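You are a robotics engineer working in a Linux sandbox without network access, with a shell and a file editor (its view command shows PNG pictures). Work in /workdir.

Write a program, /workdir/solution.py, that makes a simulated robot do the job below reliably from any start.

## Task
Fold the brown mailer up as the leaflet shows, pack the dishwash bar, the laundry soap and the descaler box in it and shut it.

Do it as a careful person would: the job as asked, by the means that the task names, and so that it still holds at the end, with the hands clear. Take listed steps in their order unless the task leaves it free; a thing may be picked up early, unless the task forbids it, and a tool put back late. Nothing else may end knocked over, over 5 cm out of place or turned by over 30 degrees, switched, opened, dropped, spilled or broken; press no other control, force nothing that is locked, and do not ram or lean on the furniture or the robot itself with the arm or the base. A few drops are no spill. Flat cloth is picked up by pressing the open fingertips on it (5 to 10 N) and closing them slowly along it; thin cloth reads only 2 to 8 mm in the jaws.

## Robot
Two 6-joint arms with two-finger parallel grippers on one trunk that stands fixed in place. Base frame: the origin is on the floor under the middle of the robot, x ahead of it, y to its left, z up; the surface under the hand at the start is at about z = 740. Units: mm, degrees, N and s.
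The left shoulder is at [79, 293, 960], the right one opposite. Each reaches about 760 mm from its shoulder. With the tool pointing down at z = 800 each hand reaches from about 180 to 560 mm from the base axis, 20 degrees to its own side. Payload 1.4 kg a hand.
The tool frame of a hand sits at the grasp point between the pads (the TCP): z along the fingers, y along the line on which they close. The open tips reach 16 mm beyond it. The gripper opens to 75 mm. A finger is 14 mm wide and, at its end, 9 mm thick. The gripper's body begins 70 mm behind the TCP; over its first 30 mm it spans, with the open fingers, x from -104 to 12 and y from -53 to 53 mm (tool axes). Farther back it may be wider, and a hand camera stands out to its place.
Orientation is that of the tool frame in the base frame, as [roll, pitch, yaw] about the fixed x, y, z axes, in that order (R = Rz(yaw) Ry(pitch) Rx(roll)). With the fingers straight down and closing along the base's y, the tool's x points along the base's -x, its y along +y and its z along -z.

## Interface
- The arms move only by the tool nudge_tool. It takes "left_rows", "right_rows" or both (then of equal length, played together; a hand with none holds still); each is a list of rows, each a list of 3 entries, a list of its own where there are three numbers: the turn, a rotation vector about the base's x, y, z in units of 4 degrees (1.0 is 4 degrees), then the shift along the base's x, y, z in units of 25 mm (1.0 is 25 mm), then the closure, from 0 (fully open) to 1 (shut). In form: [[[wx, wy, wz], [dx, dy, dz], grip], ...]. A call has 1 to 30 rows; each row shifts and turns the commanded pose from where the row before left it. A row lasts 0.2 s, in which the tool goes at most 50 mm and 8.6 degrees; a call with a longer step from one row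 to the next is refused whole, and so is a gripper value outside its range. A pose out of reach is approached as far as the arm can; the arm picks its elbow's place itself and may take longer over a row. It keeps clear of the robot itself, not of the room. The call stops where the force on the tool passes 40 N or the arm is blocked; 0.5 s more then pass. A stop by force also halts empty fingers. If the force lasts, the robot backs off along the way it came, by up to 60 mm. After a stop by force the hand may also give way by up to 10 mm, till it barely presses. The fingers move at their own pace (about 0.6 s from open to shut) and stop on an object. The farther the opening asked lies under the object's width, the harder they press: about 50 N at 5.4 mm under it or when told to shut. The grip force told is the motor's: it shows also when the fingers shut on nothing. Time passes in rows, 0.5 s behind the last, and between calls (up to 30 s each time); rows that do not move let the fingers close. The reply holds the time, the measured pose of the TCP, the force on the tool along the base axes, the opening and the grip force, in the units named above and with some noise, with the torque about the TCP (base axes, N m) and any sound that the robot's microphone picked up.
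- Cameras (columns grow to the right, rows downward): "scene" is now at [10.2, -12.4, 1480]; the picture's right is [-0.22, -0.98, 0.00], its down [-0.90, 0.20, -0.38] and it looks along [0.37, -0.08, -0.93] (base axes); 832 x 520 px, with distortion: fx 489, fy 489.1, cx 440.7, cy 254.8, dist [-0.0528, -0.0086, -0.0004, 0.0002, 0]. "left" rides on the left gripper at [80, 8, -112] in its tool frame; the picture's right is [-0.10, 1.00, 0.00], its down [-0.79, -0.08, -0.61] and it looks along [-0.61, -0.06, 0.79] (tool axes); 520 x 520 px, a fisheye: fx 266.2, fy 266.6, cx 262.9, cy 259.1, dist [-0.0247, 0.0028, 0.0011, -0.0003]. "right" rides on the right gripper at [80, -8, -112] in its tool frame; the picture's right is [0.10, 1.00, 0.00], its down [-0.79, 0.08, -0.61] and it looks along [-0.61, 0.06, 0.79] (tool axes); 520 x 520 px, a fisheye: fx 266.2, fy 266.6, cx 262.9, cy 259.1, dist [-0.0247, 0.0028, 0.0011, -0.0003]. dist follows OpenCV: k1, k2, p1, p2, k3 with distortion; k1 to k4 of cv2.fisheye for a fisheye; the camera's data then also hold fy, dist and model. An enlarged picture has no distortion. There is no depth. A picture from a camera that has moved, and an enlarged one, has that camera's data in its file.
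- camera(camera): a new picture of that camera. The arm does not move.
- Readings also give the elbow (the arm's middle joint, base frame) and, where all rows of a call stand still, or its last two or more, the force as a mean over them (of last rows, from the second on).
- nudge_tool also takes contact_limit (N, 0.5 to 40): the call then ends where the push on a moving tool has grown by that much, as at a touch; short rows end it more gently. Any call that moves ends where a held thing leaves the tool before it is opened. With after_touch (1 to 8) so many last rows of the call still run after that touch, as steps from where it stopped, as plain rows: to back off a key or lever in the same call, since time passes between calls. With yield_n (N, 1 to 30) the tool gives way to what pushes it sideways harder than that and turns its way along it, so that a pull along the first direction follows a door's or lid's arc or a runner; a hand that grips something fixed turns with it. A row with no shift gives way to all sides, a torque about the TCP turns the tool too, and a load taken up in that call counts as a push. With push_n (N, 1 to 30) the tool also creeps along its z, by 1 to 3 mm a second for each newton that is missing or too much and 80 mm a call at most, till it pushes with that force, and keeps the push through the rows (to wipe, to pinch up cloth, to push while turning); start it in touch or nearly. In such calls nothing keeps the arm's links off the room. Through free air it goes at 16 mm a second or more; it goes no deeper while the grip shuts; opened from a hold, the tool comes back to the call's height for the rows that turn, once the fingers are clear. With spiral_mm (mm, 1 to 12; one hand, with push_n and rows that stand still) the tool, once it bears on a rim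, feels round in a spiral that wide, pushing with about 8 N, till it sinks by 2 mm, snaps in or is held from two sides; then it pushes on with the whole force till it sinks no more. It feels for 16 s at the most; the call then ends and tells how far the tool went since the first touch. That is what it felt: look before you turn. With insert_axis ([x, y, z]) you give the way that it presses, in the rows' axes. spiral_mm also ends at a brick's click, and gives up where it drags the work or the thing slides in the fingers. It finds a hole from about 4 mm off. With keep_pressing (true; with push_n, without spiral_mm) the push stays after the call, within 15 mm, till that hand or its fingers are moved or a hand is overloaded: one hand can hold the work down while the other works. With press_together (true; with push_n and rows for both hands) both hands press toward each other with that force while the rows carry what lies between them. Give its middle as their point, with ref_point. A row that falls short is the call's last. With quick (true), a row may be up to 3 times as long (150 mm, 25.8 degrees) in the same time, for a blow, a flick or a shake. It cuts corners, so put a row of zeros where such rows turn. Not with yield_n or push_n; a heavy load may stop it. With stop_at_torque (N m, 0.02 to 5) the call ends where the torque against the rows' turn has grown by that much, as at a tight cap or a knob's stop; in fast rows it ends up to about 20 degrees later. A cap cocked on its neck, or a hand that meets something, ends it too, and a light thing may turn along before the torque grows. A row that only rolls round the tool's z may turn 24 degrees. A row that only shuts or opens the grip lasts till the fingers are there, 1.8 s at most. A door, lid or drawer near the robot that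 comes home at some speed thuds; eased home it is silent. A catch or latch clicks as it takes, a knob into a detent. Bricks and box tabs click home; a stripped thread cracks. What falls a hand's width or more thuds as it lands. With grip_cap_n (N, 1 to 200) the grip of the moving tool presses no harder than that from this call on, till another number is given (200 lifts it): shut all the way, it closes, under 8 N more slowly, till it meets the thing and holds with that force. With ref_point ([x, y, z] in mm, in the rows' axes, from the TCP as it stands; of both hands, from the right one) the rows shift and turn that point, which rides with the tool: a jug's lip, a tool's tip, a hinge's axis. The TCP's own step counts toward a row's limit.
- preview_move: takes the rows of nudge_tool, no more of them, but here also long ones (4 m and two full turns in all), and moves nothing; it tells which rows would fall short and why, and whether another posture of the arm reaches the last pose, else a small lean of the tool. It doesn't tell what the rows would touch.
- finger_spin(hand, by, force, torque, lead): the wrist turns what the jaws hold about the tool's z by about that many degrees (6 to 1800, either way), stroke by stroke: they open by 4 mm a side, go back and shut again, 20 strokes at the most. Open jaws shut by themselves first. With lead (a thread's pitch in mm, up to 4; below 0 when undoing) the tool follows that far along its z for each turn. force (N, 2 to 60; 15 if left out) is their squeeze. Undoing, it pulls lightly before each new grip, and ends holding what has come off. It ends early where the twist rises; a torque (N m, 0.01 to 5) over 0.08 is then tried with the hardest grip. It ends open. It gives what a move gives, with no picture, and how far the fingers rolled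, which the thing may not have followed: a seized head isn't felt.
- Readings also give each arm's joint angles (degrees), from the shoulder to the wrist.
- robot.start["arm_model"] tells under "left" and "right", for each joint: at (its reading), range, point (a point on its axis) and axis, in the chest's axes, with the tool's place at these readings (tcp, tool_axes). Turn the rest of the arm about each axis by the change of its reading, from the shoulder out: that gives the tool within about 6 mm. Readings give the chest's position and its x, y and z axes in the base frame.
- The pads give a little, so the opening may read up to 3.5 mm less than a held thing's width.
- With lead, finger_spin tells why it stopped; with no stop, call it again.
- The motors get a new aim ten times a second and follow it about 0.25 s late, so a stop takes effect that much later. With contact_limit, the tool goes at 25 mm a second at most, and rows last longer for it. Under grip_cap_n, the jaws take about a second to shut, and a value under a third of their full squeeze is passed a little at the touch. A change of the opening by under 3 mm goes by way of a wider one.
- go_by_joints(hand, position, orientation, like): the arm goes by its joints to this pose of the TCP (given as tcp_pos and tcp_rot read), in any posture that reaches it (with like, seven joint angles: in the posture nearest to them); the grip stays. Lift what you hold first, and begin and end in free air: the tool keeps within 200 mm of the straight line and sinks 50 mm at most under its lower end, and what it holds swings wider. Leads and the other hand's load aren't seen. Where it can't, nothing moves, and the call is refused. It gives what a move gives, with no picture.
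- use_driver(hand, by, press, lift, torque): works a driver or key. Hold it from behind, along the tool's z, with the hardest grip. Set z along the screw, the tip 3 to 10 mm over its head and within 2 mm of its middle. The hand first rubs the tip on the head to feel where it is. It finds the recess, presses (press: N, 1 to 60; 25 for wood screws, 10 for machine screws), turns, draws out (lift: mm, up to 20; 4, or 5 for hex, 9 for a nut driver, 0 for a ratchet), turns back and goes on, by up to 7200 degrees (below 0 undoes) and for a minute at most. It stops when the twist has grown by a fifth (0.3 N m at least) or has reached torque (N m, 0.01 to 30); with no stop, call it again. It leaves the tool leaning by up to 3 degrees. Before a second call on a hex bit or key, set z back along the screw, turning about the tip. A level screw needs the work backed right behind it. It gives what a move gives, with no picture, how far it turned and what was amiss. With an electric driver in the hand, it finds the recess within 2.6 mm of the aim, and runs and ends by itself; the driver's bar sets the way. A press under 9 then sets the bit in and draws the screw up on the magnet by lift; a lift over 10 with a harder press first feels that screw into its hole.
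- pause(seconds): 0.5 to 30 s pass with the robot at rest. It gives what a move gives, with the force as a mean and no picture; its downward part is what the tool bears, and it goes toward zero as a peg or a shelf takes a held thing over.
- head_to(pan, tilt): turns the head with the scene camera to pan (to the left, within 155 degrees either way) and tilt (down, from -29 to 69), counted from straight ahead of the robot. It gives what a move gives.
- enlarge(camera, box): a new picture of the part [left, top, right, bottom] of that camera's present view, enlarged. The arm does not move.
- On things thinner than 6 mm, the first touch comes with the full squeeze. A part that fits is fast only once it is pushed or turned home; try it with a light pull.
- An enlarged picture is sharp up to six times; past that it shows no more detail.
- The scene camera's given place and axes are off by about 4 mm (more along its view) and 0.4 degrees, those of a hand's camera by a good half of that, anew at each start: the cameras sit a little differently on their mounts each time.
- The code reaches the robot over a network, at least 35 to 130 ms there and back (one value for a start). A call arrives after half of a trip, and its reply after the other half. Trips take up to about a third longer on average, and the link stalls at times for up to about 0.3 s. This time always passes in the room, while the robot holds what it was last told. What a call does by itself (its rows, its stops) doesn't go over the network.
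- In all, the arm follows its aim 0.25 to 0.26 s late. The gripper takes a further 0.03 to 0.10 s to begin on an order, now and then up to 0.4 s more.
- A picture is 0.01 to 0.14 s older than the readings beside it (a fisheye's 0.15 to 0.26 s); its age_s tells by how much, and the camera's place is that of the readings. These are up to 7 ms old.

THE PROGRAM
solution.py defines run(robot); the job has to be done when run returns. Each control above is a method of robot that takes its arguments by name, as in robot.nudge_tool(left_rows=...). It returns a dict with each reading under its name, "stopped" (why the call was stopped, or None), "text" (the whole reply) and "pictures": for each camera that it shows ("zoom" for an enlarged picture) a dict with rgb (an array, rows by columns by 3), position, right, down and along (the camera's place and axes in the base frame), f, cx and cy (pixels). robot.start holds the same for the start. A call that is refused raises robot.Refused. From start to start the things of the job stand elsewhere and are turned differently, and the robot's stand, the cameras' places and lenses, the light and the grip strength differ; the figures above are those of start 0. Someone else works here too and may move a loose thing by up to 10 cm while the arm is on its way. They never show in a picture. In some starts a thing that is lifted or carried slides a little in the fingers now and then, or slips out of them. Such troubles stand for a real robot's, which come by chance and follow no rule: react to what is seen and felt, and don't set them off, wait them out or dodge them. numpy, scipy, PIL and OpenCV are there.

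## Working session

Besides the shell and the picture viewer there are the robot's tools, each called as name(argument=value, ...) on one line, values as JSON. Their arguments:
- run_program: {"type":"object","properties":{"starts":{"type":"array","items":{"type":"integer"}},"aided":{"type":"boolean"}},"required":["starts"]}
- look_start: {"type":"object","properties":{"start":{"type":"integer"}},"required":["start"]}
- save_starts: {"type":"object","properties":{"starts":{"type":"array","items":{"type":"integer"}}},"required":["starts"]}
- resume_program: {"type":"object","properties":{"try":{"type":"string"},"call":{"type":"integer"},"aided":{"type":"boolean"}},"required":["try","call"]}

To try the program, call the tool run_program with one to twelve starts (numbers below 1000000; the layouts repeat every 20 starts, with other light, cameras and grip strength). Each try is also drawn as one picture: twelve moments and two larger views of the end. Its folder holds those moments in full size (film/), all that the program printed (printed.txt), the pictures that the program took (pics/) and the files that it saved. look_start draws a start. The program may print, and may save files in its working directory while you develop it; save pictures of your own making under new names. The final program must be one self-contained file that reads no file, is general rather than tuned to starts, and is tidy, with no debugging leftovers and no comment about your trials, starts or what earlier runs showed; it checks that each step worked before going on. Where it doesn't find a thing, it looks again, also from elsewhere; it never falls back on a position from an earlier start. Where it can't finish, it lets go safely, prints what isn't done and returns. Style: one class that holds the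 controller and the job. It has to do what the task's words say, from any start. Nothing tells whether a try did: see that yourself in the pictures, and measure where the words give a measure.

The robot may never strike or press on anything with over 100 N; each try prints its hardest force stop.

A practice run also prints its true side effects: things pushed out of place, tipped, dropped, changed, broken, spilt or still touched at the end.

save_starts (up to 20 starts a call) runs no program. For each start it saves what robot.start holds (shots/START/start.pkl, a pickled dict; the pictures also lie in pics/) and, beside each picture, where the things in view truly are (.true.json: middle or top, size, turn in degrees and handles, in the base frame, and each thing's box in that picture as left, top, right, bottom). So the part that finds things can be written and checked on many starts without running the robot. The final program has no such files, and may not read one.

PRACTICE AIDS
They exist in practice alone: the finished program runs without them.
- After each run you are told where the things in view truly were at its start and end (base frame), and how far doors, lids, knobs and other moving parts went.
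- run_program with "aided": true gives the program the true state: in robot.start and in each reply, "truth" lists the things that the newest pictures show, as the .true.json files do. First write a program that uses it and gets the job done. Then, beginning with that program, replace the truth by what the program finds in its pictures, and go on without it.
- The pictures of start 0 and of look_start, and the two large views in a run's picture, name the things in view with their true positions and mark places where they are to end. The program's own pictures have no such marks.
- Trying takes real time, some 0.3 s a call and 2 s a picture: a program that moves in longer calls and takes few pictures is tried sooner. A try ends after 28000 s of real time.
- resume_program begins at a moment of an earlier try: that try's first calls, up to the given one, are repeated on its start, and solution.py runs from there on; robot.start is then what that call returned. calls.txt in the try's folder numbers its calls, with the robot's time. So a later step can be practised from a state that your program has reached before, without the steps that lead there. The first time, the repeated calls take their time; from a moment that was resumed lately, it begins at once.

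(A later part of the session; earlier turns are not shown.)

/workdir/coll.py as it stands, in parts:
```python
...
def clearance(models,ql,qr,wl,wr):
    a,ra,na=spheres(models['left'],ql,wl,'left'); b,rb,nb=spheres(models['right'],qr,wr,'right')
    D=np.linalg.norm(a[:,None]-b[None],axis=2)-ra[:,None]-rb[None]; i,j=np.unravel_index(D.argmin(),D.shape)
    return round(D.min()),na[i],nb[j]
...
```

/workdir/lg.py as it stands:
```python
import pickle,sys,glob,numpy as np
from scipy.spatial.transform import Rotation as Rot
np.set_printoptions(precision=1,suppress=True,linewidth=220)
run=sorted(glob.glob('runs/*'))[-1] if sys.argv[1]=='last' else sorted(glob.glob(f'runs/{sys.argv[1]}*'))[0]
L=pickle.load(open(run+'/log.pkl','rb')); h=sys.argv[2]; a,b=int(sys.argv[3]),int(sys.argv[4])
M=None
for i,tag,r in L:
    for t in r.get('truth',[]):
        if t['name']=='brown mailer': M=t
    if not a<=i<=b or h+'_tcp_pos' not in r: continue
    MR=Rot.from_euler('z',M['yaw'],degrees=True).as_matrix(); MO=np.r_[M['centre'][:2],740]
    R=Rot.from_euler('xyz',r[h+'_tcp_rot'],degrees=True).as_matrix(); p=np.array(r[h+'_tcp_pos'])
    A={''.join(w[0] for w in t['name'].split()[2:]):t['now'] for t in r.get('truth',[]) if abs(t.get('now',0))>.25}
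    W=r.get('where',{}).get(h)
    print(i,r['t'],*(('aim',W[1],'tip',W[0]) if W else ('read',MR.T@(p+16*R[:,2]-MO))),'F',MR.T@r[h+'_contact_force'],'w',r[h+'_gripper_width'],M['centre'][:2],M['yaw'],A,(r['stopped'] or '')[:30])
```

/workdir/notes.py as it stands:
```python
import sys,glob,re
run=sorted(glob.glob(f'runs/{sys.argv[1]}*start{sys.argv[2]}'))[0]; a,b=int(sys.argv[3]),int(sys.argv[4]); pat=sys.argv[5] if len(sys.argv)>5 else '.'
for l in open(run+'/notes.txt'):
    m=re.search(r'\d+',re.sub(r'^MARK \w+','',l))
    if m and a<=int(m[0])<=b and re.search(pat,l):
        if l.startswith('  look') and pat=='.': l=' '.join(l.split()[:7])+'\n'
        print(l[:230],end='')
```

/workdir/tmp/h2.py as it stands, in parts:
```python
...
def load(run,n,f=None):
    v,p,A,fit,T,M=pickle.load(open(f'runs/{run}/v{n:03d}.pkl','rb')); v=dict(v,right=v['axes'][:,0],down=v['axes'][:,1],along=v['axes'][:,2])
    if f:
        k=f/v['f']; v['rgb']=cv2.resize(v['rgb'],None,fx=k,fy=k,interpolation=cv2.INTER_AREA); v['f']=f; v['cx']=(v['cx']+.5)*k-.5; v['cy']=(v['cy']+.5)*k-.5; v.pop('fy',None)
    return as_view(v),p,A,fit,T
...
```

```bash
cd /workdir && sed -n 170,330p src/c_job.py; python3 notes.py 129 44 115 142; python3 lg.py 129_start44 left 124 142; ls runs/129_start44
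```

```text
        tool = self.leaning(hand, [beside(axes), beside(axes) + 60 * UP], axes, np.cross(UP, out))
        self.travel(hand, beside(tool) + 60 * UP, tool, 0.0, 75)
        self.look(hand, loose={name: 8})
        self.go(hand, (beside(tool), tool))
        return tool

    def press_over(self, hand, name, at, length, tool, force, first, last, hold):
        """Pushes a raised flap on with the outer pad, which at first reaches hold mm below its edge."""
        root, out, up = hinge(name, at, self.angles)
        end, hold = root - length * out, min(hold, length * heading(first)[1] - 4)
        leant = self.leaning(hand, [end, end + 70 * UP], turn(np.cross(UP, out), 20) @ tool)

        def way(angle):
            direction, onward = swing(out, up, angle)
            below_edge = np.interp(angle, [first, 75], [hold, 11]) * (UP if angle < 90 else direction)
            point = root + direction * length - below_edge
            point[2] += np.interp(angle, [100, 178], [0, 3])
            share = np.interp(angle, [45, 80], [0, 1])
            axes = turn_by(turn_vector(leant @ tool.T) * np.interp(angle, [45, 120], [0, 1])) @ tool
            opening = np.interp(angle, [35, 75, 135, 165], [75, 42, 34, 22])
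            return pad_way(point, axes, -out, opening, force * (share * onward - (1 - share) * 2 * out))

        self.go(hand, *map(way, np.linspace(first, last, 2 + (last - first) // 13)), step=12); self.note(name, *HANDS)

    def let_flap_go(self, hand, name, at):
        root, out, _ = hinge(name, at, self.angles)
        tips, axes = self.where(hand)
        clear = root + 30 * out + 85 * UP
        self.go(hand, (tips + 5 * out + 20 * UP, axes), (clear, self.leaning(hand, [clear], axes)), step=25)
        self.rise(hand, 85)

    def crease_wing(self, hand):
        """Presses a wing over flat, from where it springs back to about square."""
        s, name = SIDE[hand], f"{hand} wing"
        self.slide_blank()
        self.stand_aside(hand)
        self.hold_down(OTHER[hand], (-52 * s, 180), attitude(0, 10, 90 - 90 * s), against=(s, 0))
        if self.angles.get(name, 0.0) < 25:
            tool, first = self.lift_edge(hand, name, 205, 53, attitude(), 3), 58
        else:
            tool, first = self.get_behind(hand, name, 205, 53, attitude()), int(self.angles[name])
        self.press_over(hand, name, 205, 53, tool, 3, first, 170, 8)
        self.press(hand, 6)
        self.let_flap_go(hand, name, 205)
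        self.angles[name] = 90.0

    def take_wing(self, at=(158, 9), lean=2.5):
        """Grasps the right wing, so far along and over the lid; gives the tips' place and the tool's axes."""
        def grasp():
            axes, origin = panel_frames(self.angles)["lid"]
            return origin + axes @ [98, *at]

        axes = self.leaning("right", [grasp(), grasp() + 70 * UP], attitude(0, lean, 270), np.array([0, 1, 0]))
        self.travel("right", grasp() + 70 * UP, axes, 0.2, grasp()[2] + 70)
        self.look("right")
        return self.grasp("right", grasp(), axes, "wing"), axes

    def leave_wing(self, slack):
        self.go("right", (*self.where("right"), 0.6))
        self.rise("right", 170)
        self.look("right", slack=slack, loose={"back": 8, "lid": 10, "left back ear": 8, "right back ear": 8})

    def raise_back_wall(self):
        """Draws the lid forward by its right wing, so that the back wall folds up under it."""
        self.stand_aside("right")
        self.hold_down("left", (25, 15), attitude(-180, 30, 0), force=20, height=90, against=(0, 1))
        angle = self.angles.get("back", 0.0)
        slope = angle + self.angles.get("lid", 0.0)
        tips, axes = self.take_wing((154, 6), 13 - slope)
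        root, out, up = hinge("back", 98, {})
        lever = tips - root - 63 * swing(out, up, angle)[0]

        def way(angle, y=0.0, z=0.0):
            rotation = turn([1, 0, 0], np.interp(angle, [0, 30, 110, 150], [0, 12, 15, 34]) - slope)
            hold = root + 63 * swing(out, up, angle)[0] + rotation @ lever
            return Way(hold, rotation @ axes, None, np.array([0, y, z]))

        def crease():
            tips, held = self.where("right")
            return tips - held @ axes.T @ lever - root

        share, tries = 1.0, 0
        while angle < 108:
            aim = min(angle + 17, 122)
            pull = [np.interp(aim, [0, 30, 60, 100, 125], part) for part in ([0, -4, -8, -10, -6], [6, 6, 4, 0, -8])]
            self.go("right", way(aim, *share * np.array(pull)), step=15)
            before, angle = angle, np.degrees(np.arctan2(crease()[2], crease()[1]))
            share = min(share + 0.15, 1.6) if angle < before + 8 else max(share - 0.1, 1.0)
            tries += 1
            if tries > 14:
                raise RuntimeError("the back wall does not fold")
        self.go("right", way(angle, -3, -13), step=15); self.note('z','right')
        self.go("left", ([-5, 0, 70], attitude(-180, 30, 0)), ([-100, -10, 160], attitude(-150, 30, 0))); self.note('z','right')
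        self.go("right", way(124, -4, -12), way(133, -3, -11), step=15); self.note('z','right')
        self.press("right", 21, 6, np.array([0, -0.3, -1]))
        _, y, z = crease()
        angle = 180 - np.degrees(np.arcsin(np.clip(z / 63, 0.3, 1)))
        root[1] += y - 63 * heading(angle)[0]
        self.go("right", *map(way, np.linspace(angle, 86, 6), (-2, -2, -2, -1, 0, 0), (-6, -3, -1, 0, 0, 0)), step=15); self.note('rest %d'%angle,'right')
        self.angles.update({"back": 78.0, "lid": -78.0, "left back ear": -12.0, "right back ear": -12.0})
        self.leave_wing(8)

    def drag_to_work_place(self):
        """Drags the blank by its wing to where the hands have room at its front and sides."""
        target = self.clear_of_tray(*WORK_PLACE, 5)
        for _ in range(3):
            x, y, yaw = target - self.state[self.SLOT["mailer"]]
            if abs(x) < 14 and abs(y) < 18 and abs(yaw) < 7:
                return
            tips, axes = self.take_wing()
            shift = self.mailer_pose()[0].T @ [x, y, 0]
            ends = [(turn(UP, yaw * f) @ tips + shift * f - 3 * UP, turn(UP, yaw * f) @ axes) for f in (0.33, 0.67, 1)]
            self.go("right", *ends, step=25)
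            self.go("right", (2 * ends[-1][0] - self.where("right")[0] + 3 * UP, ends[-1][1]))
            self.state[self.SLOT["mailer"]], self.frame = target, {}; self.note('carry','right')
            self.leave_wing(12)

    def start_front_wall(self):
        """Pins the front wall and lifts the floor off the table, which leaves the wall at a slant."""
        self.drag_to_work_place()
        self.stand_aside("left", -70, 250)
        tips, axes = self.take_wing()
        self.hold_down("left", (-60, -86), attitude(-90, 10, 0), force=21, height=80)
        front, back = hinge("front", 98, {})[0], hinge("back", 98, {})[0]
        wall = hinge("lid", 98, self.angles)[0] - back

        def way(angle, pull=3):
            floor, link, tool = (turn([1, 0, 0], share * angle) for share in (1, 0.85, 0.45))
            return Way(front + floor @ (back - front) + link @ wall + tool @ (tips - back - wall), tool @ axes,
                       None, pull * link @ wall / 63)

        self.go("right", *map(way, np.linspace(10, 70, 7)), step=20); self.note('floor', *HANDS)
        self.reading = self.robot.pause(seconds=5)
        self.go("right", way(52, 1), way(40, 1), step=20); self.note('floor', *HANDS)
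        place, held = self.where("left")
        self.go("left", (place + [0, -5, 60], held), (place + [-90, -5, 80], held), step=25)
        self.go("right", way(20, 0), way(0, 0), step=20)
        self.angles["front"] = 35.0
        self.leave_wing(8); self.note('floor', 'right')

    def raise_front_wall(self):
        """Presses the slanting front wall over, nearly in line with the pin."""
        self.hold_down("right", (32, 18), attitude(42, 20, 178), force=17, height=140, against=(0, -1))
        tool = self.get_behind("left", "front", -65, 62.3, attitude(-90, 30, 0))
        self.press_over("left", "front", -65, 62.3, tool, 4.5, int(self.angles["front"]), 138, 18)
        self.press("left", 12, 1.6, np.array([0, 0.3, -1]))
        low = self.where("left")[0][2] - 2.5
        for _ in range(8):
            self.go("left", (self.aimed("left") + [0, 0.6, -2], self.where("left", self.aim["left"])[1])); self.note('fp', 'left')
            if self.where("left")[0][2] < low or self.reading["left_contact_force"][2] > 22:
                break
        self.reading = self.robot.pause(seconds=5)
        self.let_flap_go("left", "front", -65)
        self.angles.update({"front": 87.0, "left front ear": -18.0, "right front ear": -18.0})

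    def fold_ear(self, hand, end):
        """Pushes an ear of a standing wall far round, from where it springs back to about square."""
        name, s = f"{hand} {end} ear", SIDE[hand]
        sense = 1 if end == "back" else -1
        spins = -s * np.array([28, 58, 58, 62] if end == "back" else [55, 28, 0, -20])
115 left wing l:-44,207,16 lag5,2,3 F-3,-2,4 w22.0 r:46,182,1 lag9,6,10 F4,0,17 w0.0 llw=172 M=(324,-155,-58,0)
116 press 3.5 l:-44,207,15 lag4,1,6 F-2,0,8 w21.9 
look 122 scene 370 0.99 M 316,-157,-58
MARK wl 122 rlw=94 llw=96 M=(323,-155,-58,0)
look 125 left 168 0.95 M 314,-156,-59
129 press 4.7 l:18,17,-1 lag45,-8,30 F-4,-3,21 w0.0 M=(324,-154,-58,0)
look 131 right 216 0.85 M 324,-147,-58
STOP 132 stopped in row 2 (left hand): the force on the tool passed its limit at 120 N (the readings are from after the stop) (forearm on the other arm); the commanded pose is now the measured one
STOP 133 stopped in row 7 (left hand): the arm was blocked (hand on something outside); the commanded pose is now the measured one
STOP 134 stopped in row 2 (left hand): the arm was blocked (hand on something outside); the commanded pose is now the measured one
136 grasp r:97,148,8 lag-1,-6,1 F-2,-5,-1 w0.0 rlw=95 M=(326,-157,-57,0)
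136 ! the wing is not in l:24,8,1 lag48,-6,31 F2,-2,16 w0.0 r:97,148,8 lag-1,-6,1 F-2,-5,-1 w0.0 
142 end l:30,7,8 lag0,0,0 F-1,-1,4 w0.0 r:99,164,53 lag-1,-4,-2 F0,0,1 w0.0 
124 169.9 aim [25. 15. 93.] tip [22.8 14.3 94.7] F [-3.9  0.3  0.7] w 0.0 [323.0, -155.0] -58.0 {'rlw': 94.5} 
126 171.2 aim [25. 15. 17.] tip [23.7 13.2 20.4] F [-0.6 -0.6  1.1] w 0.0 [323.0, -155.0] -58.0 {} 
127 172.2 aim [25. 15.  0.] tip [26.4 13.9  6.2] F [-1.6  0.2  4.6] w 0.0 [324.0, -157.0] -58.0 {} 
128 173.9 aim [-26.1  24.9 -26.7] tip [18.9 17.1  1.7] F [ 2.3 -2.3 10.7] w 0.0 [324.0, -154.0] -58.0 {'row': 0.3} 
129 175.5 read [20.2 13.   3.5] F [-3.6 -3.4 20.8] w 0.0 [324.0, -154.0] -58.0 {'row': 0.3} 
130 176.8 aim [-26.1  24.9 -31.4] tip [18.3 17.4 -1.1] F [-3.3 -4.3 21. ] w 0.0 [324.0, -154.0] -58.0 {'rlw': 94.5, 'row': 0.3} 
132 178.7 read [26.8 12.6 11.1] F [-5.7 -2.8 11.3] w 0.0 [325.0, -155.0] -58.0 {'rlw': 94.5, 'row': 0.3} stopped in row 2 (left hand): 
133 180.6 read [26.8 14.5 12.1] F [ 1.1 -0.1  0.9] w 0.0 [326.0, -158.0] -57.0 {'rlw': 94.5} stopped in row 7 (left hand): 
134 181.6 read [28.2 13.3 13.5] F [-1.2  0.4  0.4] w 0.0 [327.0, -158.0] -57.0 {'rlw': 94.5} stopped in row 2 (left hand): 
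135 183.2 aim [-24.5  13.8 -30.4] tip [23.8  8.1  0.7] F [ 1.8 -4.3 15.9] w 0.0 [326.0, -157.0] -57.0 {'rlw': 94.9} 
136 184.5 aim [-24.5  13.8 -30.4] tip [23.8  7.9  0.6] F [ 2.4 -1.9 16.3] w 0.0 [326.0, -157.0] -57.0 {'rlw': 94.6} 
137 185.8 aim [23.8  7.9  0.6] tip [29.6  7.6  7.1] F [-2.6 -0.3  4.3] w 0.0 [326.0, -157.0] -57.0 {'rlw': 100.4} 
138 186.6 aim [29.9  7.5  7.9] tip [29.9  7.5  7.9] F [-0.4 -2.3  4.1] w 0.0 [326.0, -157.0] -57.0 {'rlw': 101.0} 
139 187.4 aim [29.9  7.4  7.9] tip [29.9  7.4  7.9] F [-0.5  0.5  4.1] w 0.0 [326.0, -157.0] -57.0 {'rlw': 101.2} 
140 188.3 aim [29.9  7.4  7.9] tip [29.9  7.4  7.8] F [-0.1 -1.2  3.9] w 0.0 [326.0, -157.0] -57.0 {'rlw': 101.3} 
141 189.6 aim [29.9  7.4  7.9] tip [29.9  7.5  7.9] F [-0.8 -1.8  4.6] w 0.0 [326.0, -157.0] -57.0 {'rlw': 94.7} 
142 190.4 aim [29.9  7.5  7.9] tip [29.9  7.5  7.9] F [-1.2 -1.   3.9] w 0.0 [326.0, -157.0] -57.0 {'rlw': 94.6} 
calls.txt
f003.jpg
f009.jpg
f011.jpg
f013.jpg
f019.jpg
f021.jpg
f023.jpg
f028.jpg
f038.jpg
f041.jpg
f051.jpg
f056.jpg
f062.jpg
f080.jpg
f083.jpg
f093.jpg
f098.jpg
f104.jpg
f122.jpg
f125.jpg
f131.jpg
film
film.png
log.pkl
notes.txt
pics
printed.txt
solution.py
v003.pkl
v009.pkl
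v011.pkl
v013.pkl
v019.pkl
v021.pkl
v023.pkl
v028.pkl
v038.pkl
v041.pkl
v051.pkl
v056.pkl
v062.pkl
v080.pkl
v083.pkl
v093.pkl
v098.pkl
v104.pkl
v122.pkl
v125.pkl
v131.pkl
```

View /workdir/runs/129_start44/film.png

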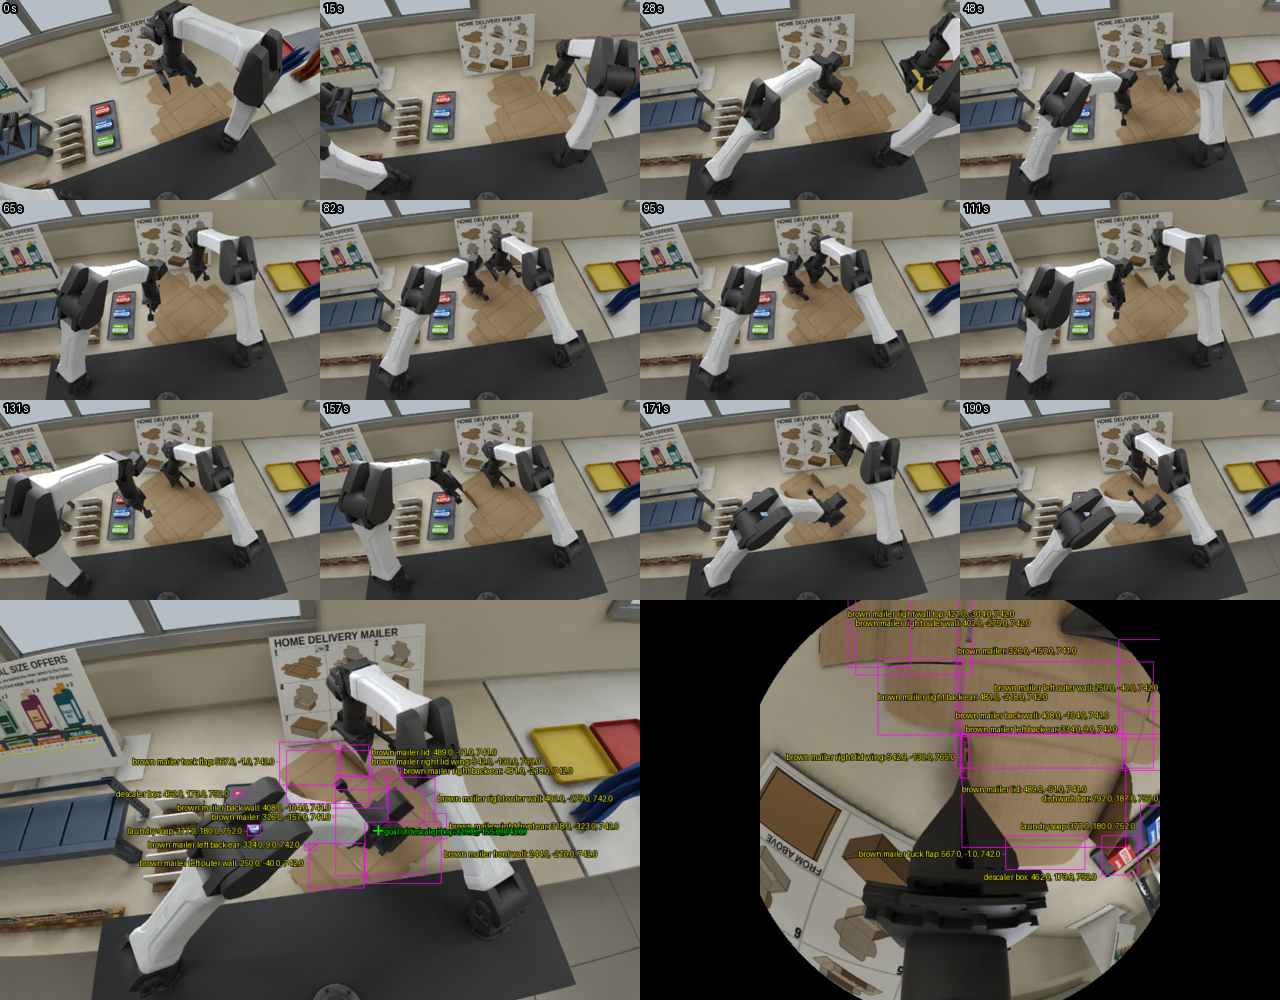

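```bash
cd /workdir && cat coll.py; cat lg.py | head -30; python3 lg.py 129_start44 right 129 137; python3 - <<'E'
import pickle,numpy as np
L=pickle.load(open('runs/129_start44/log.pkl','rb'))
for e in L:
    if 129<=e[0]<=134:
        print(e[0],e[1],len(e),[type(x) for x in e]); r=e[2]
        for k in('left_joint angles','right_joint angles','left_elbow','right_elbow','left_tcp_pos','right_tcp_pos','left_contact_force','right_contact_force'): print('   ',k,r.get(k))
E
sed -n '/def grasp/,/^$/p' src/c_job.py; grep -n "def grasp" -A22 src/c_job.py
```

```text
import numpy as np
from scipy.spatial.transform import Rotation as Rot
J=[0,1,3,4,5,6]
def turn(a,d): a=np.array(a,float); return Rot.from_rotvec(a/np.linalg.norm(a)*d,degrees=True).as_matrix()
def chain(model,q):
    R,t=np.eye(3),np.array([0,0,960.]); P=[];A=[]
    for i,a in zip(J,q):
        p,ax=np.array(model['point'][i]),model['axis'][i]; P.append(R@p+t); A.append(R@ax)
        r=turn(ax,a-model['at'][i]); R,t=R@r,t+R@(p-r@p)
    return P,A,R@np.array(model['tool_axes']).T,R@model['tcp']+t
def seg(a,b,r,name,n=None):
    n=n or max(2,int(np.linalg.norm(b-a)/8)+1); return [(a+(b-a)*f,r,name) for f in np.linspace(0,1,n)]
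def hand_spheres(R,tip,w,h):
    T=lambda x,y,z: tip+R@np.array([x,y,-z]); S=[]
    S+=seg(T(-46,0,110),T(-46,0,200),29,'cyl')
    b=40+13*w/75
    for x in (-92,-70,-46,-22,0): S+=seg(T(x,-b+13,93),T(x,b-13,93),13,'body')
    sy=8 if h=='left' else -8
    S+=seg(T(84,sy,138),T(84,sy,138),20,'cam',1)+seg(T(-20,0,150),T(70,sy,148),9,'arm')
    for s in(-1,1):
        S+=seg(T(1,s*(w/2+2),3),T(0,s*(w/2+4),28),4,'fin')+seg(T(0,s*(w/2+4),28),T(-4,s*(w/2+12),68),8,'fin')+seg(T(-12,s*(w/2+3),18),T(-88,s*(w/2+12),72),6,'slant')
    return S
def spheres(model,q,w,h):
    P,A,R,p=chain(model,q); tip=p+16*R[:,2]; S=hand_spheres(R,tip,w,h)
    S+=seg(P[2],P[3],32,'fore')+seg(P[3]-A[3]*15,P[3]+A[3]*15,33,'j4')+seg(P[3],P[4],28,'l4')
    u=(P[4]-P[5]); u=A[4]*np.sign(u@A[4]); S+=seg(P[4]-u*40,P[4]+u*12,31,'j5')
    return np.array([s[0] for s in S]),np.array([s[1] for s in S]),[s[2] for s in S]
def clearance(models,ql,qr,wl,wr):
    a,ra,na=spheres(models['left'],ql,wl,'left'); b,rb,nb=spheres(models['right'],qr,wr,'right')
    D=np.linalg.norm(a[:,None]-b[None],axis=2)-ra[:,None]-rb[None]; i,j=np.unravel_index(D.argmin(),D.shape)
    return round(D.min()),na[i],nb[j]
if __name__=='__main__':
    import pickle,glob
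    M=pickle.load(open('shots/14/start.pkl','rb'))['arm_model']
    for f in sorted(glob.glob('runs/*/log.pkl')):
        L=pickle.load(open(f,'rb')); best=(999,)
        for e in L:
            i,r=e[0],e[-1]
            if not isinstance(r,dict) or 'left_joint angles' not in r: continue
            q=[np.array(r[h+'_joint angles'])[J] for h in('left','right')]
            if np.linalg.norm(np.array(r['left_tcp_pos'])-r['right_tcp_pos'])>330: continue
            c=clearance(M,*q,r['left_gripper_width'],r['right_gripper_width'])
            if 'meet the other' in r.get('text',''): print(f[5:16],i,'MEET',c)
            elif c<best: best=c+(i,)
        if best[0]<25: print(f[5:16],'free',best)
import pickle,sys,glob,numpy as np
from scipy.spatial.transform import Rotation as Rot
np.set_printoptions(precision=1,suppress=True,linewidth=220)
run=sorted(glob.glob('runs/*'))[-1] if sys.argv[1]=='last' else sorted(glob.glob(f'runs/{sys.argv[1]}*'))[0]
L=pickle.load(open(run+'/log.pkl','rb')); h=sys.argv[2]; a,b=int(sys.argv[3]),int(sys.argv[4])
M=None
for i,tag,r in L:
    for t in r.get('truth',[]):
        if t['name']=='brown mailer': M=t
    if not a<=i<=b or h+'_tcp_pos' not in r: continue
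    MR=Rot.from_euler('z',M['yaw'],degrees=True).as_matrix(); MO=np.r_[M['centre'][:2],740]
    R=Rot.from_euler('xyz',r[h+'_tcp_rot'],degrees=True).as_matrix(); p=np.array(r[h+'_tcp_pos'])
    A={''.join(w[0] for w in t['name'].split()[2:]):t['now'] for t in r.get('truth',[]) if abs(t.get('now',0))>.25}
    W=r.get('where',{}).get(h)
    print(i,r['t'],*(('aim',W[1],'tip',W[0]) if W else ('read',MR.T@(p+16*R[:,2]-MO))),'F',MR.T@r[h+'_contact_force'],'w',r[h+'_gripper_width'],M['centre'][:2],M['yaw'],A,(r['stopped'] or '')[:30])
129 175.5 read [190.6  99.1 152.1] F [-0.8 -1.4  0.4] w 0.0 [324.0, -154.0] -58.0 {'row': 0.3} 
130 176.8 aim [ 98.  154.   77.5] tip [ 98.9 159.1  79.8] F [-0.7 -4.5 -0.7] w 59.8 [324.0, -154.0] -58.0 {'rlw': 94.5, 'row': 0.3} 
132 178.7 read [145.5 151.3  -9.5] F [ 1.2 -6.9  1.3] w 59.8 [325.0, -155.0] -58.0 {'rlw': 94.5, 'row': 0.3} stopped in row 2 (left hand): 
133 180.6 read [137.6 145.5 -13.4] F [-1.1 -3.3 -4.5] w 59.8 [326.0, -158.0] -57.0 {'rlw': 94.5} stopped in row 7 (left hand): 
134 181.6 read [137.7 144.8  -9.3] F [-1.  -0.2 -0.4] w 59.8 [327.0, -158.0] -57.0 {'rlw': 94.5} stopped in row 2 (left hand): 
135 183.2 aim [ 98.  154.    7.5] tip [ 96.2 144.7   9.3] F [-0.7 -4.8 -1.8] w 59.8 [326.0, -157.0] -57.0 {'rlw': 94.9} 
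136 184.5 aim [ 98.  154.    7.5] tip [ 96.7 148.4   8.5] F [-2.3 -4.8 -1.3] w 0.0 [326.0, -157.0] -57.0 {'rlw': 94.6} 
137 185.8 aim [ 96.7 148.4   8.5] tip [ 98.7 157.9  12.5] F [-0.8 -1.4  8.4] w 0.0 [326.0, -157.0] -57.0 {'rlw': 100.4} 
129 nudge_tool 3 [<class 'int'>, <class 'str'>, <class 'dict'>]
    left_joint angles [63.9, 51.3, 0.0, 91.2, 8.0, 92.9, -81.7]
    right_joint angles [6.8, 50.0, 0.0, 49.0, 77.1, 90.2, -21.2]
    left_elbow [159.7, 96.2, 1123.5]
    right_elbow [283.7, -271.6, 1130.8]
    left_tcp_pos [341.5, -157.5, 757.4]
    right_tcp_pos [508.0, -263.2, 908.1]
    left_contact_force [-4.8, 1.2, 20.8]
    right_contact_force [-1.6, -0.1, 0.4]
130 nudge_tool 3 [<class 'int'>, <class 'str'>, <class 'dict'>]
    left_joint angles [64.0, 51.3, 0.0, 91.2, 8.0, 93.0, -81.7]
    right_joint angles [19.1, 66.1, 0.0, 34.9, 77.1, 90.7, -9.0]
    left_elbow [159.7, 96.2, 1123.5]
    right_elbow [309.3, -214.4, 1068.6]
    left_tcp_pos [341.5, -157.3, 757.3]
    right_tcp_pos [514.1, -152.2, 837.9]
    left_contact_force [-5.4, 0.5, 21.0]
    right_contact_force [-4.2, -1.8, -0.7]
131 camera 3 [<class 'int'>, <class 'str'>, <class 'dict'>]
    left_joint angles None
    right_joint angles None
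    left_elbow None
    right_elbow None
    left_tcp_pos None
    right_tcp_pos None
    left_contact_force None
    right_contact_force None
132 nudge_tool 3 [<class 'int'>, <class 'str'>, <class 'dict'>]
    left_joint angles [65.3, 51.2, 0.0, 92.1, 6.5, 97.5, -95.4]
    right_joint angles [13.7, 87.3, 0.0, 13.8, 81.5, 90.9, -12.0]
    left_elbow [152.4, 95.7, 1123.3]
    right_elbow [338.5, -234.3, 972.7]
    left_tcp_pos [344.7, -164.7, 764.8]
    right_tcp_pos [531.1, -197.8, 746.5]
    left_contact_force [-5.4, 3.4, 11.3]
    right_contact_force [-5.2, -4.7, 1.3]
133 nudge_tool 3 [<class 'int'>, <class 'str'>, <class 'dict'>]
    left_joint angles [64.1, 51.2, 0.0, 90.7, 6.7, 94.0, -85.4]
    right_joint angles [14.3, 90.8, 0.0, 7.7, 85.4, 90.6, -12.5]
    left_elbow [160.7, 98.9, 1125.8]
    right_elbow [335.2, -230.1, 958.2]
    left_tcp_pos [348.1, -165.6, 765.7]
    right_tcp_pos [524.0, -193.7, 742.6]
    left_contact_force [0.5, -1.0, 0.9]
    right_contact_force [-3.4, -0.9, -4.5]
134 nudge_tool 3 [<class 'int'>, <class 'str'>, <class 'dict'>]
    left_joint angles [64.1, 51.2, 0.0, 90.7, 6.2, 94.0, -85.5]
    right_joint angles [14.2, 88.4, 0.0, 11.8, 83.8, 90.5, -12.5]
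    left_elbow [159.4, 96.7, 1127.0]
    right_elbow [335.5, -230.5, 967.5]
    left_tcp_pos [348.8, -167.3, 767.1]
    right_tcp_pos [524.5, -194.2, 746.7]
    left_contact_force [-0.3, 1.2, 0.4]
    right_contact_force [-0.7, 0.7, -0.4]
        def grasp():
            axes, origin = panel_frames(self.angles)["lid"]
            return origin + axes @ [98, *at]

    def grasp(self, hand, tips, axes, what):
        """Lowers the open fingers over card and shuts them; gives the place of their tips."""
        self.go(hand, (tips, axes))
        self.go(hand, (tips, axes, 1.0)); self.note('grasp', hand)
        if self.reading[f"{hand}_gripper_width"] < 0.8:
            raise RuntimeError(f"the {what} is not in the jaws")
        return self.where(hand)[0]

219:        def grasp():
220-            axes, origin = panel_frames(self.angles)["lid"]
221-            return origin + axes @ [98, *at]
222-
223-        axes = self.leaning("right", [grasp(), grasp() + 70 * UP], attitude(0, lean, 270), np.array([0, 1, 0]))
224-        self.travel("right", grasp() + 70 * UP, axes, 0.2, grasp()[2] + 70)
225-        self.look("right")
226-        return self.grasp("right", grasp(), axes, "wing"), axes
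227-
228-    def leave_wing(self, slack):
229-        self.go("right", (*self.where("right"), 0.6))
230-        self.rise("right", 170)
231-        self.look("right", slack=slack, loose={"back": 8, "lid": 10, "left back ear": 8, "right back ear": 8})
232-
233-    def raise_back_wall(self):
234-        """Draws the lid forward by its right wing, so that the back wall folds up under it."""
235-        self.stand_aside("right")
236-        self.hold_down("left", (25, 15), attitude(-180, 30, 0), force=20, height=90, against=(0, 1))
237-        angle = self.angles.get("back", 0.0)
238-        slope = angle + self.angles.get("lid", 0.0)
239-        tips, axes = self.take_wing((154, 6), 13 - slope)
240-        root, out, up = hinge("back", 98, {})
241-        lever = tips - root - 63 * swing(out, up, angle)[0]
--
356:    def grasp(self, hand, tips, axes, what):
357-        """Lowers the open fingers over card and shuts them; gives the place of their tips."""
358-        self.go(hand, (tips, axes))
359-        self.go(hand, (tips, axes, 1.0)); self.note('grasp', hand)
360-        if self.reading[f"{hand}_gripper_width"] < 0.8:
361-            raise RuntimeError(f"the {what} is not in the jaws")
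362-        return self.where(hand)[0]
363-
364-    def wedge_way(self, hand, angle, force=1.0, radius=None):
365-        """The shut fingers under a side flap that stands at this angle."""
366-        root, out, up = hinge(f"{hand} outer", -15, {})
367-        direction, onward = swing(out, up, angle)
368-        tips = root + (radius or np.interp(angle, [5, 45], [122, 112])) * direction - 4 * onward
369-        axes = attitude(-33 * SIDE[hand], np.interp(angle, [20, 60], [35, 25]), 90 + 90 * SIDE[hand])
370-        return Way(tips, axes, 1.0, force * onward)
371-
372-    def leave_flap(self, hand):
373-        way = partial(self.wedge_way, hand)
374-        self.go(hand, way(60, 0), way(40, 0), way(25, 0), way(20, 0, 160), step=25)
375-        self.rise(hand, 130)
376-        self.angles.update({f"{hand} outer": 40.0, f"{hand} top": 5.0, f"{hand} inner": 2.0})
377-
378-    def stand_first_side(self):
```

```bash
cd /workdir && ls runs/129_start44/film; grep -l "other arm" runs/*/notes.txt | tail -30; grep -h "STOP" runs/12[0-9]*/notes.txt | grep -v "left the tool" | sed 's/the readings are from after the stop//; s/; the commanded.*//' | cut -c1-170 | tail -40
```

```text
00_0s.png
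01_15s.png
02_28s.png
03_48s.png
04_65s.png
05_82s.png
06_95s.png
07_111s.png
08_131s.png
09_157s.png
10_171s.png
11_190s.png
runs/129_start44/notes.txt
STOP 176 stopped in row 15 (right hand): the force on the tool passed its limit at 40 N ()
STOP 198 stopped in row 9 (right hand): the force on the tool passed its limit at 40 N ()
STOP 129 stopped in row 1 (left hand): the force on the tool passed its limit at 40 N ()
STOP 192 stopped in row 10 (right hand): the force on the tool passed its limit at 40 N ()
STOP 174 stopped in row 9 (right hand): the force on the tool passed its limit at 40 N ()
STOP 175 stopped in row 12 (right hand): the force on the tool passed its limit at 40 N ()
STOP 164 stopped in row 9 (right hand): the force on the tool passed its limit at 40 N ()
STOP 180 stopped in row 8 (right hand): the force on the tool passed its limit at 40 N ()
STOP 181 stopped in row 12 (right hand): the force on the tool passed its limit at 40 N ()
STOP 103 stopped in row 1 (left hand): the force on the tool passed its limit at 40 N ()
STOP 175 stopped in row 16 (right hand): the force on the tool passed its limit at 40 N ()
STOP 165 stopped in row 8 (right hand): the force on the tool passed its limit at 40 N ()
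STOP 165 stopped in row 10 (right hand): the force on the tool passed its limit at 40 N ()
STOP 166 stopped in row 10 (right hand): the force on the tool passed its limit at 40 N ()
STOP 163 stopped in row 11 (right hand): the force on the tool passed its limit at 40 N ()
STOP 163 stopped in row 11 (right hand): the force on the tool passed its limit at 40 N ()
STOP 86 stopped in row 2 (right hand): the force on the tool passed its limit at 40 N ()
STOP 191 stopped in row 9 (right hand): the force on the tool passed its limit at 40 N ()
STOP 192 stopped in row 9 (right hand): the force on the tool passed its limit at 40 N ()
STOP 164 stopped in row 15 (right hand): the force on the tool passed its limit at 40 N ()
STOP 132 stopped in row 2 (left hand): the force on the tool passed its limit at 120 N () (forearm on the other arm)
STOP 133 stopped in row 7 (left hand): the arm was blocked (hand on something outside)
STOP 134 stopped in row 2 (left hand): the arm was blocked (hand on something outside)
```

```bash
cd /workdir && sed -n '130,137p' runs/129_start44/calls.txt | cut -c1-900; python3 - <<'E'
import pickle,numpy as np,coll
M=pickle.load(open('shots/4/start.pkl','rb'))['arm_model']
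for run in('runs/129_start44','runs/128_start44'):
  L=pickle.load(open(run+'/log.pkl','rb'))
  z=[int(l.split()[2]) for l in open(run+'/notes.txt') if l.startswith('MARK wl')][0]
  for e in L:
    r=e[2]
    if z+6<=e[0]<=z+20 and 'left_joint angles' in r:
        q=[np.array(r[h+'_joint angles'])[coll.J] for h in('left','right')]
        print(e[0],r['t'],q[0],q[1],r['right_tcp_pos'],r['right_tcp_rot'],coll.clearance(M,*q,r['left_gripper_width'],r['right_gripper_width']))
        if r['stopped'] and e[0]==132: print(r['text'][:1500])
E
cat src/dev.py
```

```text
130 176.8 s nudge_tool
131 176.9 s camera
132 178.7 s nudge_tool
133 180.6 s nudge_tool
134 181.6 s nudge_tool
135 183.2 s nudge_tool
136 184.5 s nudge_tool
137 185.8 s nudge_tool
128 173.9 [ 63.8  50.9  91.2   8.3  92.5 -81.7] [  6.8  50.   49.   77.1  90.2 -21.2] [508.0, -263.2, 908.1] [-178.4, 3.6, -151.9] (170, 'j5', 'fore')
129 175.5 [ 63.9  51.3  91.2   8.   92.9 -81.7] [  6.8  50.   49.   77.1  90.2 -21.2] [508.0, -263.2, 908.1] [-178.4, 3.6, -151.9] (172, 'j5', 'fore')
130 176.8 [ 64.   51.3  91.2   8.   93.  -81.7] [19.1 66.1 34.9 77.1 90.7 -9. ] [514.1, -152.2, 837.9] [-179.0, 1.7, -151.9] (91, 'j5', 'fore')
132 178.7 [ 65.3  51.2  92.1   6.5  97.5 -95.4] [ 13.7  87.3  13.8  81.5  90.9 -12. ] [531.1, -197.8, 746.5] [-179.7, -2.7, -154.4] (48, 'j5', 'fore')
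t: 178.7
left_tcp_pos: [344.7, -164.7, 764.8]
left_tcp_rot: [150.3, -9.2, 23.7]
left_contact_force: [-5.4, 3.4, 11.3]
left_moment: [0.28, 0.17, 0.05]
left_gripper_width: 0.0
left_finger_force: 0.0
left_joint angles: [65.3, 51.2, 0.0, 92.1, 6.5, 97.5, -95.4]
left_elbow: [152.4, 95.7, 1123.3]
right_tcp_pos: [531.1, -197.8, 746.5]
right_tcp_rot: [-179.7, -2.7, -154.4]
right_contact_force: [-5.2, -4.7, 1.3]
right_moment: [0.11, -0.32, -0.03]
right_gripper_width: 59.8
right_finger_force: 0.1
right_joint angles: [13.7, 87.3, 0.0, 13.8, 81.5, 90.9, -12.0]
right_elbow: [338.5, -234.3, 972.7]
right joints allow a turn about the tool's z of: [130.0, -100.0]
the left forearm leant on something, up to 109 N
chest position: [-0.4, -0.3, 960.2]
chest axes: [[1.0, -0.0004, 0.0004], [0.0004, 1.0, 0.0002], [-0.0004, -0.0002, 1.0]]
head pan, tilt: [-8.0, 60.0]
hardest press of base, trunk or arm so far: 97 N
stops so far: 1, the hardest at 120 N
stopped in row 2 (left hand): the force on the tool passed its limit at 120 N (the readings are from after the stop) (forearm on the other arm); the commanded pose is now the measured one
133 180.6 [ 64.1  51.2  90.7   6.7  94.  -85.4] [ 14.3  90.8   7.7  85.4  90.6 -12.5] [524.0, -193.7, 742.6] [179.8, -3.9, -153.2] (31, 'j5', 'fore')
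134 181.6 [ 64.1  51.2  90.7   6.2  94.  -85.5] [ 14.2  88.4  11.8  83.8  90.5 -12.5] [524.5, -194.2, 746.7] [179.7, -4.0, -153.3] (35, 'j5', 'fore')
135 183.2 [ 63.7  51.3  91.8   6.1  93.  -83. ] [19.7 90.8  0.7 90.  90.4 -8.5] [514.4, -145.1, 770.6] [-179.8, -1.7, -151.8] (12, 'j5', 'fore')
136 184.5 [ 63.7  51.3  91.8   6.1  93.1 -82.9] [19.8 90.8  0.7 89.3 90.4 -8.5] [517.7, -143.6, 770.0] [-179.7, -0.9, -151.8] (11, 'j5', 'fore')
137 185.8 [ 63.8  51.   91.3   5.7  93.5 -83. ] [19.8 90.3  0.4 87.8 90.4 -8.6] [526.2, -140.5, 774.7] [-179.3, 1.5, -151.6] (8, 'j5', 'fore')
138 186.6 [ 63.9  51.   91.4   5.5  93.6 -83. ] [19.8 89.7  0.5 86.6 90.4 -8.6] [532.5, -138.0, 778.9] [-179.1, 3.2, -151.5] (10, 'j5', 'fore')
139 187.4 [ 63.9  51.   91.4   5.5  93.6 -83. ] [19.8 89.6  0.5 86.6 90.4 -8.7] [532.5, -138.1, 778.9] [-179.1, 3.2, -151.4] (10, 'j5', 'fore')
140 188.3 [ 63.9  51.   91.4   5.5  93.6 -83. ] [19.8 89.1  0.8 86.  90.4 -9. ] [535.4, -137.1, 781.6] [-179.0, 3.9, -151.1] (11, 'j5', 'fore')
141 189.6 [ 63.9  51.   91.4   5.5  93.6 -83. ] [19.9 79.4 12.3 83.6 90.4 -8.7] [535.2, -136.4, 818.4] [-178.9, 4.6, -151.3] (37, 'j5', 'fore')
142 190.4 [ 63.9  51.   91.4   5.5  93.6 -83. ] [19.9 79.7 12.3 84.3 90.4 -8.7] [531.7, -137.7, 816.2] [-179.0, 3.6, -151.4] (36, 'j5', 'fore')
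125 171.1 [ 63.8  50.2  93.6   5.2  91.5 -84.4] [  5.6  48.3  51.5  75.8  90.1 -19.8] [505.1, -271.2, 910.1] [-178.5, 4.1, -154.5] (181, 'j5', 'fore')
126 172.8 [ 64.   50.6  93.6   4.9  92.1 -84.4] [  5.6  48.3  51.5  75.8  90.1 -19.8] [505.1, -271.2, 910.1] [-178.5, 4.1, -154.5] (183, 'j5', 'fore')
127 174.0 [ 64.   50.6  93.6   4.9  92.2 -84.4] [17.6 61.8 44.2 72.7 90.7 -7.5] [506.9, -166.3, 833.3] [-179.2, 1.1, -154.9] (98, 'cam', 'fin')
129 175.3 [ 64.   50.6  93.6   4.9  92.2 -84.4] [18.4 66.  51.7 61.5 90.6 -7. ] [504.3, -160.0, 765.4] [-179.3, 0.7, -154.6] (89, 'cam', 'body')
130 176.6 [ 64.   50.6  93.6   4.9  92.2 -84.4] [18.4 66.  51.9 61.3 90.  -6.9] [503.0, -157.8, 764.8] [-180.0, 0.7, -154.6] (90, 'body', 'cam')
131 177.8 [ 64.   50.6  93.6   4.9  92.2 -84.4] [18.1 53.9 69.8 48.7 89.7 -7.2] [497.3, -161.7, 785.6] [-179.3, 7.5, -154.6] (85, 'body', 'cam')
132 178.9 [ 64.   50.6  93.6   4.9  92.3 -84.4] [17.5 45.1 82.  39.8 88.6 -7.5] [490.2, -166.1, 802.7] [-179.7, 13.2, -154.8] (83, 'cam', 'body')
133 179.9 [ 64.   50.6  93.6   4.9  92.2 -84.4] [17.1 41.1 86.3 38.4 88.3 -7.8] [482.4, -170.9, 814.3] [-179.7, 14.4, -154.8] (81, 'j5', 'cam')
134 181.0 [ 64.   50.6  93.6   4.9  92.1 -84.4] [16.6 37.8 89.4 38.5 88.2 -8.2] [472.3, -177.7, 824.2] [-179.8, 14.3, -155.0] (77, 'j5', 'cam')
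135 182.0 [ 64.   50.6  93.6   4.9  92.  -84.4] [16.2 33.7 94.7 36.5 88.1 -8.6] [460.2, -185.0, 830.7] [-179.6, 15.2, -154.9] (72, 'j5', 'cam')
136 183.1 [ 64.   50.6  93.6   4.8  92.  -84.4] [15.7 30.2 99.6 34.5 87.9 -8.9] [448.3, -192.1, 834.7] [-179.6, 15.9, -155.1] (69, 'j5', 'cam')
137 184.3 [ 64.   50.6  93.6   4.8  92.  -84.4] [ 15.   26.9 105.2  34.8  88.6  -9.7] [421.4, -206.2, 831.7] [-179.2, 13.1, -155.0] (69, 'j5', 'cam')
138 185.4 [ 64.   50.6  93.6   4.8  92.1 -84.4] [ 14.8  25.  109.   32.   88.2  -9.9] [414.4, -209.0, 828.3] [-179.3, 14.1, -155.0] (69, 'j5', 'cam')
139 187.4 [ 68.3  11.7 111.9  25.1  93.7 -50.3] [ 14.8  25.1 109.   32.2  88.1  -9.9] [413.2, -209.1, 827.9] [-179.4, 13.9, -155.0] (134, 'j5', 'fore')
    def note(self,*a): pass
import pickle, base64, zlib
np.set_printoptions(precision=1,suppress=True,linewidth=220)
I=lambda v: ','.join(str(int(round(x))) for x in v)
class Spy:
    def __init__(s,robot,n0=0): s.r=robot; s.n=n0; s.start=robot.start; s.Refused=robot.Refused; s.truth={}; s.log=[]; s.eat(robot.start)
    def eat(s,r):
        for t in r.get('truth',[]): s.truth[t['name']]=dict(t,n=s.n)
    def __getattr__(s,k):
        def f(**kw):
            r=getattr(s.r,k)(**kw); s.n+=1; s.eat(r); s.log.append((s.n,k,{a:b for a,b in r.items() if a not in('pictures','arm_model')}))
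            if r.get('stopped'): open('notes.txt','a').write(f"STOP {s.n} {r['stopped'][:200]}\n"); print('(stop',s.n,'slid' if 'left the tool' in r['stopped'] else r['stopped'][11:50],end=') ')
            for l in r['text'].split('\n'):
                if 'out of reach' in l: print('(SHORT',s.n,l[:5],l[l.find('(row'):][:90],end=') ')
                if 'sound' in l.lower() or 'click' in l or 'thud' in l: print('(',s.n,l[:60],end=') ')
            return r
        return f
def draw(view,pose,angles,fit=None,k=1.5):
    im=cv2.resize(np.asarray(view['rgb']),None,fx=k,fy=k,interpolation=cv2.INTER_CUBIC); F=panel_frames(angles)
    for n,(V,_,_) in RIMS.items():
        r,o=F[n]; u=(project(view,(V@r.T+o)@pose[0].T+pose[1])+.5)*k-.5
        cv2.polylines(im,[np.round(np.clip(u,-4000,4000)*8).astype(np.int32)],True,(0,255,255),1,cv2.LINE_AA,3)
    if fit:
        for p,g,l in zip(fit['pixels'],fit['good'],fit['lit']):
            if l: cv2.circle(im,tuple(np.round((p+.5)*k-.5).astype(int).tolist()),1,(0,0,255) if g else (255,0,0),-1)
    return im
KEEP=('state','covariance','angles','aim','grip','frame','mount','tip_shift')
class Dev(MailerPacker):
    def __init__(s,robot,saved=None):
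        if saved is None: super().__init__(Spy(robot)); return
        D=pickle.loads(zlib.decompress(base64.b64decode(saved))); s.robot=Spy(robot,D.pop('n')); s.reading=D.pop('reading'); s.robot.start=dict(robot.start,arm_model=D.pop('arm_model')); s.__dict__.update(dict(settled=set(),carried=None),**D)
    def mark(s,name):
        D={k:v for k,v in s.__dict__.items() if k not in('robot','reading')}; D.update(n=s.robot.n,arm_model=s.robot.start['arm_model'],reading={k:v for k,v in s.reading.items() if k not in('pictures','truth','text')})
        open(f'mark_{name}.txt','w').write(f'{s.robot.n} '+base64.b64encode(zlib.compress(pickle.dumps(D))).decode()); s.summary(name)
    def summary(s,name):
        T=s.true_angles(); keys={'wr':['right wing'],'wl':['left wing'],'z':['back','lid'],'start':['front'],'front':['front'],'lfe':['left front ear'],'lbe':['left back ear'],'rfe':['right front ear'],'rbe':['right back ear','back','front'],'stood':['right outer','front'],'right':['right top','right inner'],'second':['left outer'],'left':['left top','left inner'],'lid':['lid'],'tuck':['tuck'],'tucked':['lid'],'shut':['lid','back']}.get(name,[])
        print(f'[{name}',s.robot.n,*['%.0f/%.0f'%(s.angles.get(k,0),T.get(k,-1)) for k in keys],end='] ' if s.hush else ']\n'); open('notes.txt','a').write(f'MARK {name} {s.robot.n} {s.tr(True)}\n')
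    last={}; tag=''

    def tr(s,full=False):
        T=s.robot.truth; M=T.get('brown mailer',{}); now={''.join(w[0] for w in n.split()[2:]):round(t['now']) for n,t in T.items() if 'now' in t}
        now['M']=(*map(round,M.get('centre',[0,0])[:2]),round(M.get('yaw',0)),M.get('tilt'))
        A=' '.join(f'{k}={v}'.replace(', ',',') for k,v in now.items() if (v if full else v!=s.last.get(k,0))); s.last=now
        return A
    quiet=()
    def note(s,tag,*hands):
        if tag[0]=='!': print('\n',s.robot.n,s.tag,tag); tag=tag[:20]
        if tag.split()[0] in s.quiet or s.hush:
            open('notes.txt','a').write(' '.join(map(str,s.line(tag,hands)))+'\n'); return
        print(*s.line(tag,hands))
    hush=False
    def line(s,tag,hands):
        return (s.robot.n,tag,*[f"{h[0]}:{I(s.where(h)[0])} lag{I(s.lag(h))} F{I(s.mailer_pose()[0].T@s.reading[h+'_contact_force'])} w{s.reading[h+'_gripper_width']}" for h in hands],s.tr())
    cheat=False
    def true_angles(s):
        N={'front':'front wall','back':'back wall','lid':'lid','tuck':'tuck flap'}
        for h in HANDS: N.update({f'{h} back ear':f'{h} back ear',f'{h} front ear':f'{h} front ear',f'{h} wing':f'{h} lid wing',f'{h} outer':f'{h} outer wall',f'{h} top':f'{h} wall top',f'{h} inner':f'{h} inner wall'})
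        return {k:s.a(v) for k,v in N.items() if s.a(v) is not None}
    def absorb(s,camera,view,slack,loose=None,others=()):
        if s.cheat: s.angles.update(s.true_angles()); loose={n:1. for n in s.angles}
        p=s.mailer_pose(); A=dict(s.angles); f=super().absorb(camera,view,slack,loose,others)
        pickle.dump(({k:v for k,v in view.items() if k not in('light','brown','red','busy','black','grey')},p,A,f,s.true_angles(),s.robot.truth.get('brown mailer')),open(f'v{s.robot.n:03d}.pkl','wb'))
        if f is None: print('(nofit',s.robot.n,camera[0],end=') '); cv2.imwrite(f'f{s.robot.n:03d}.jpg',draw(view,p,A)[...,::-1]); return f
        cv2.imwrite(f'f{s.robot.n:03d}.jpg',draw(view,f['pose'],f['angles'],f)[...,::-1])
        print(file=open('notes.txt','a') if 'look' in s.quiet else None,*('  look',s.robot.n,camera,f['found'],'%.2f'%f['share'],'M',I(s.state[18:]),' '.join(''.join(w[0] for w in n.split())+'=%.0f'%a for n,a in s.angles.items() if a)))
        return f
    def touch_down(s,hand,place,axes,depth=15.):
        z=super().touch_down(hand,place,axes,depth)
        if 'touch' not in s.quiet: print('  touch',hand,np.array(place,float),'%.1f'%(z-place[2]),'lean %.0f'%np.degrees(np.arccos(-axes[2,2])),'Fz',s.reading[hand+'_contact_force'][2])
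        return z
    def find_fingertips(s,hand,view):
        r=super().find_fingertips(hand,view)
        if not r: print('(notips',hand,end=') ')
        return r
    def shot(s,P=(0,0,40),half=200):
        v=s.view_of('scene'); R,t=s.mailer_pose(); c=R@np.array(P,float)+t
        s.enlarged('scene',v,[c+[0,half,0],c-[0,half,0]],0)
    def send(s,poses,step=45.,restarts=4,moving=None,**o):
        r=super().send(poses,step,restarts,moving,**o); W={}
        for h in HANDS:
            R,t=s.frame.get(h) or s.mailer_pose(); a,p=s.offset_pose(h,s.aim[h],1); W[h]=(s.where(h)[0],R.T@(p+a@TIP-t))
        s.robot.log[-1][2]['where']=W; return r
    def inspect(s,*o):
        super().inspect(*o); T=s.true_angles(); bad={n:(round(a),round(T[n])) for n,a in s.angles.items() if abs(a-T.get(n,a))>4 and not(a>70 and n[-3:] in('top','ner','ear') and abs(a-T[n])<15)}
        if bad: open('notes.txt','a').write(f'inspect {s.robot.n} seen/true {bad}\n')
    def a(s,n): return s.robot.truth.get('brown mailer '+n,{}).get('now')
    def done(s): pickle.dump(s.robot.log,open('log.pkl','wb'))
```

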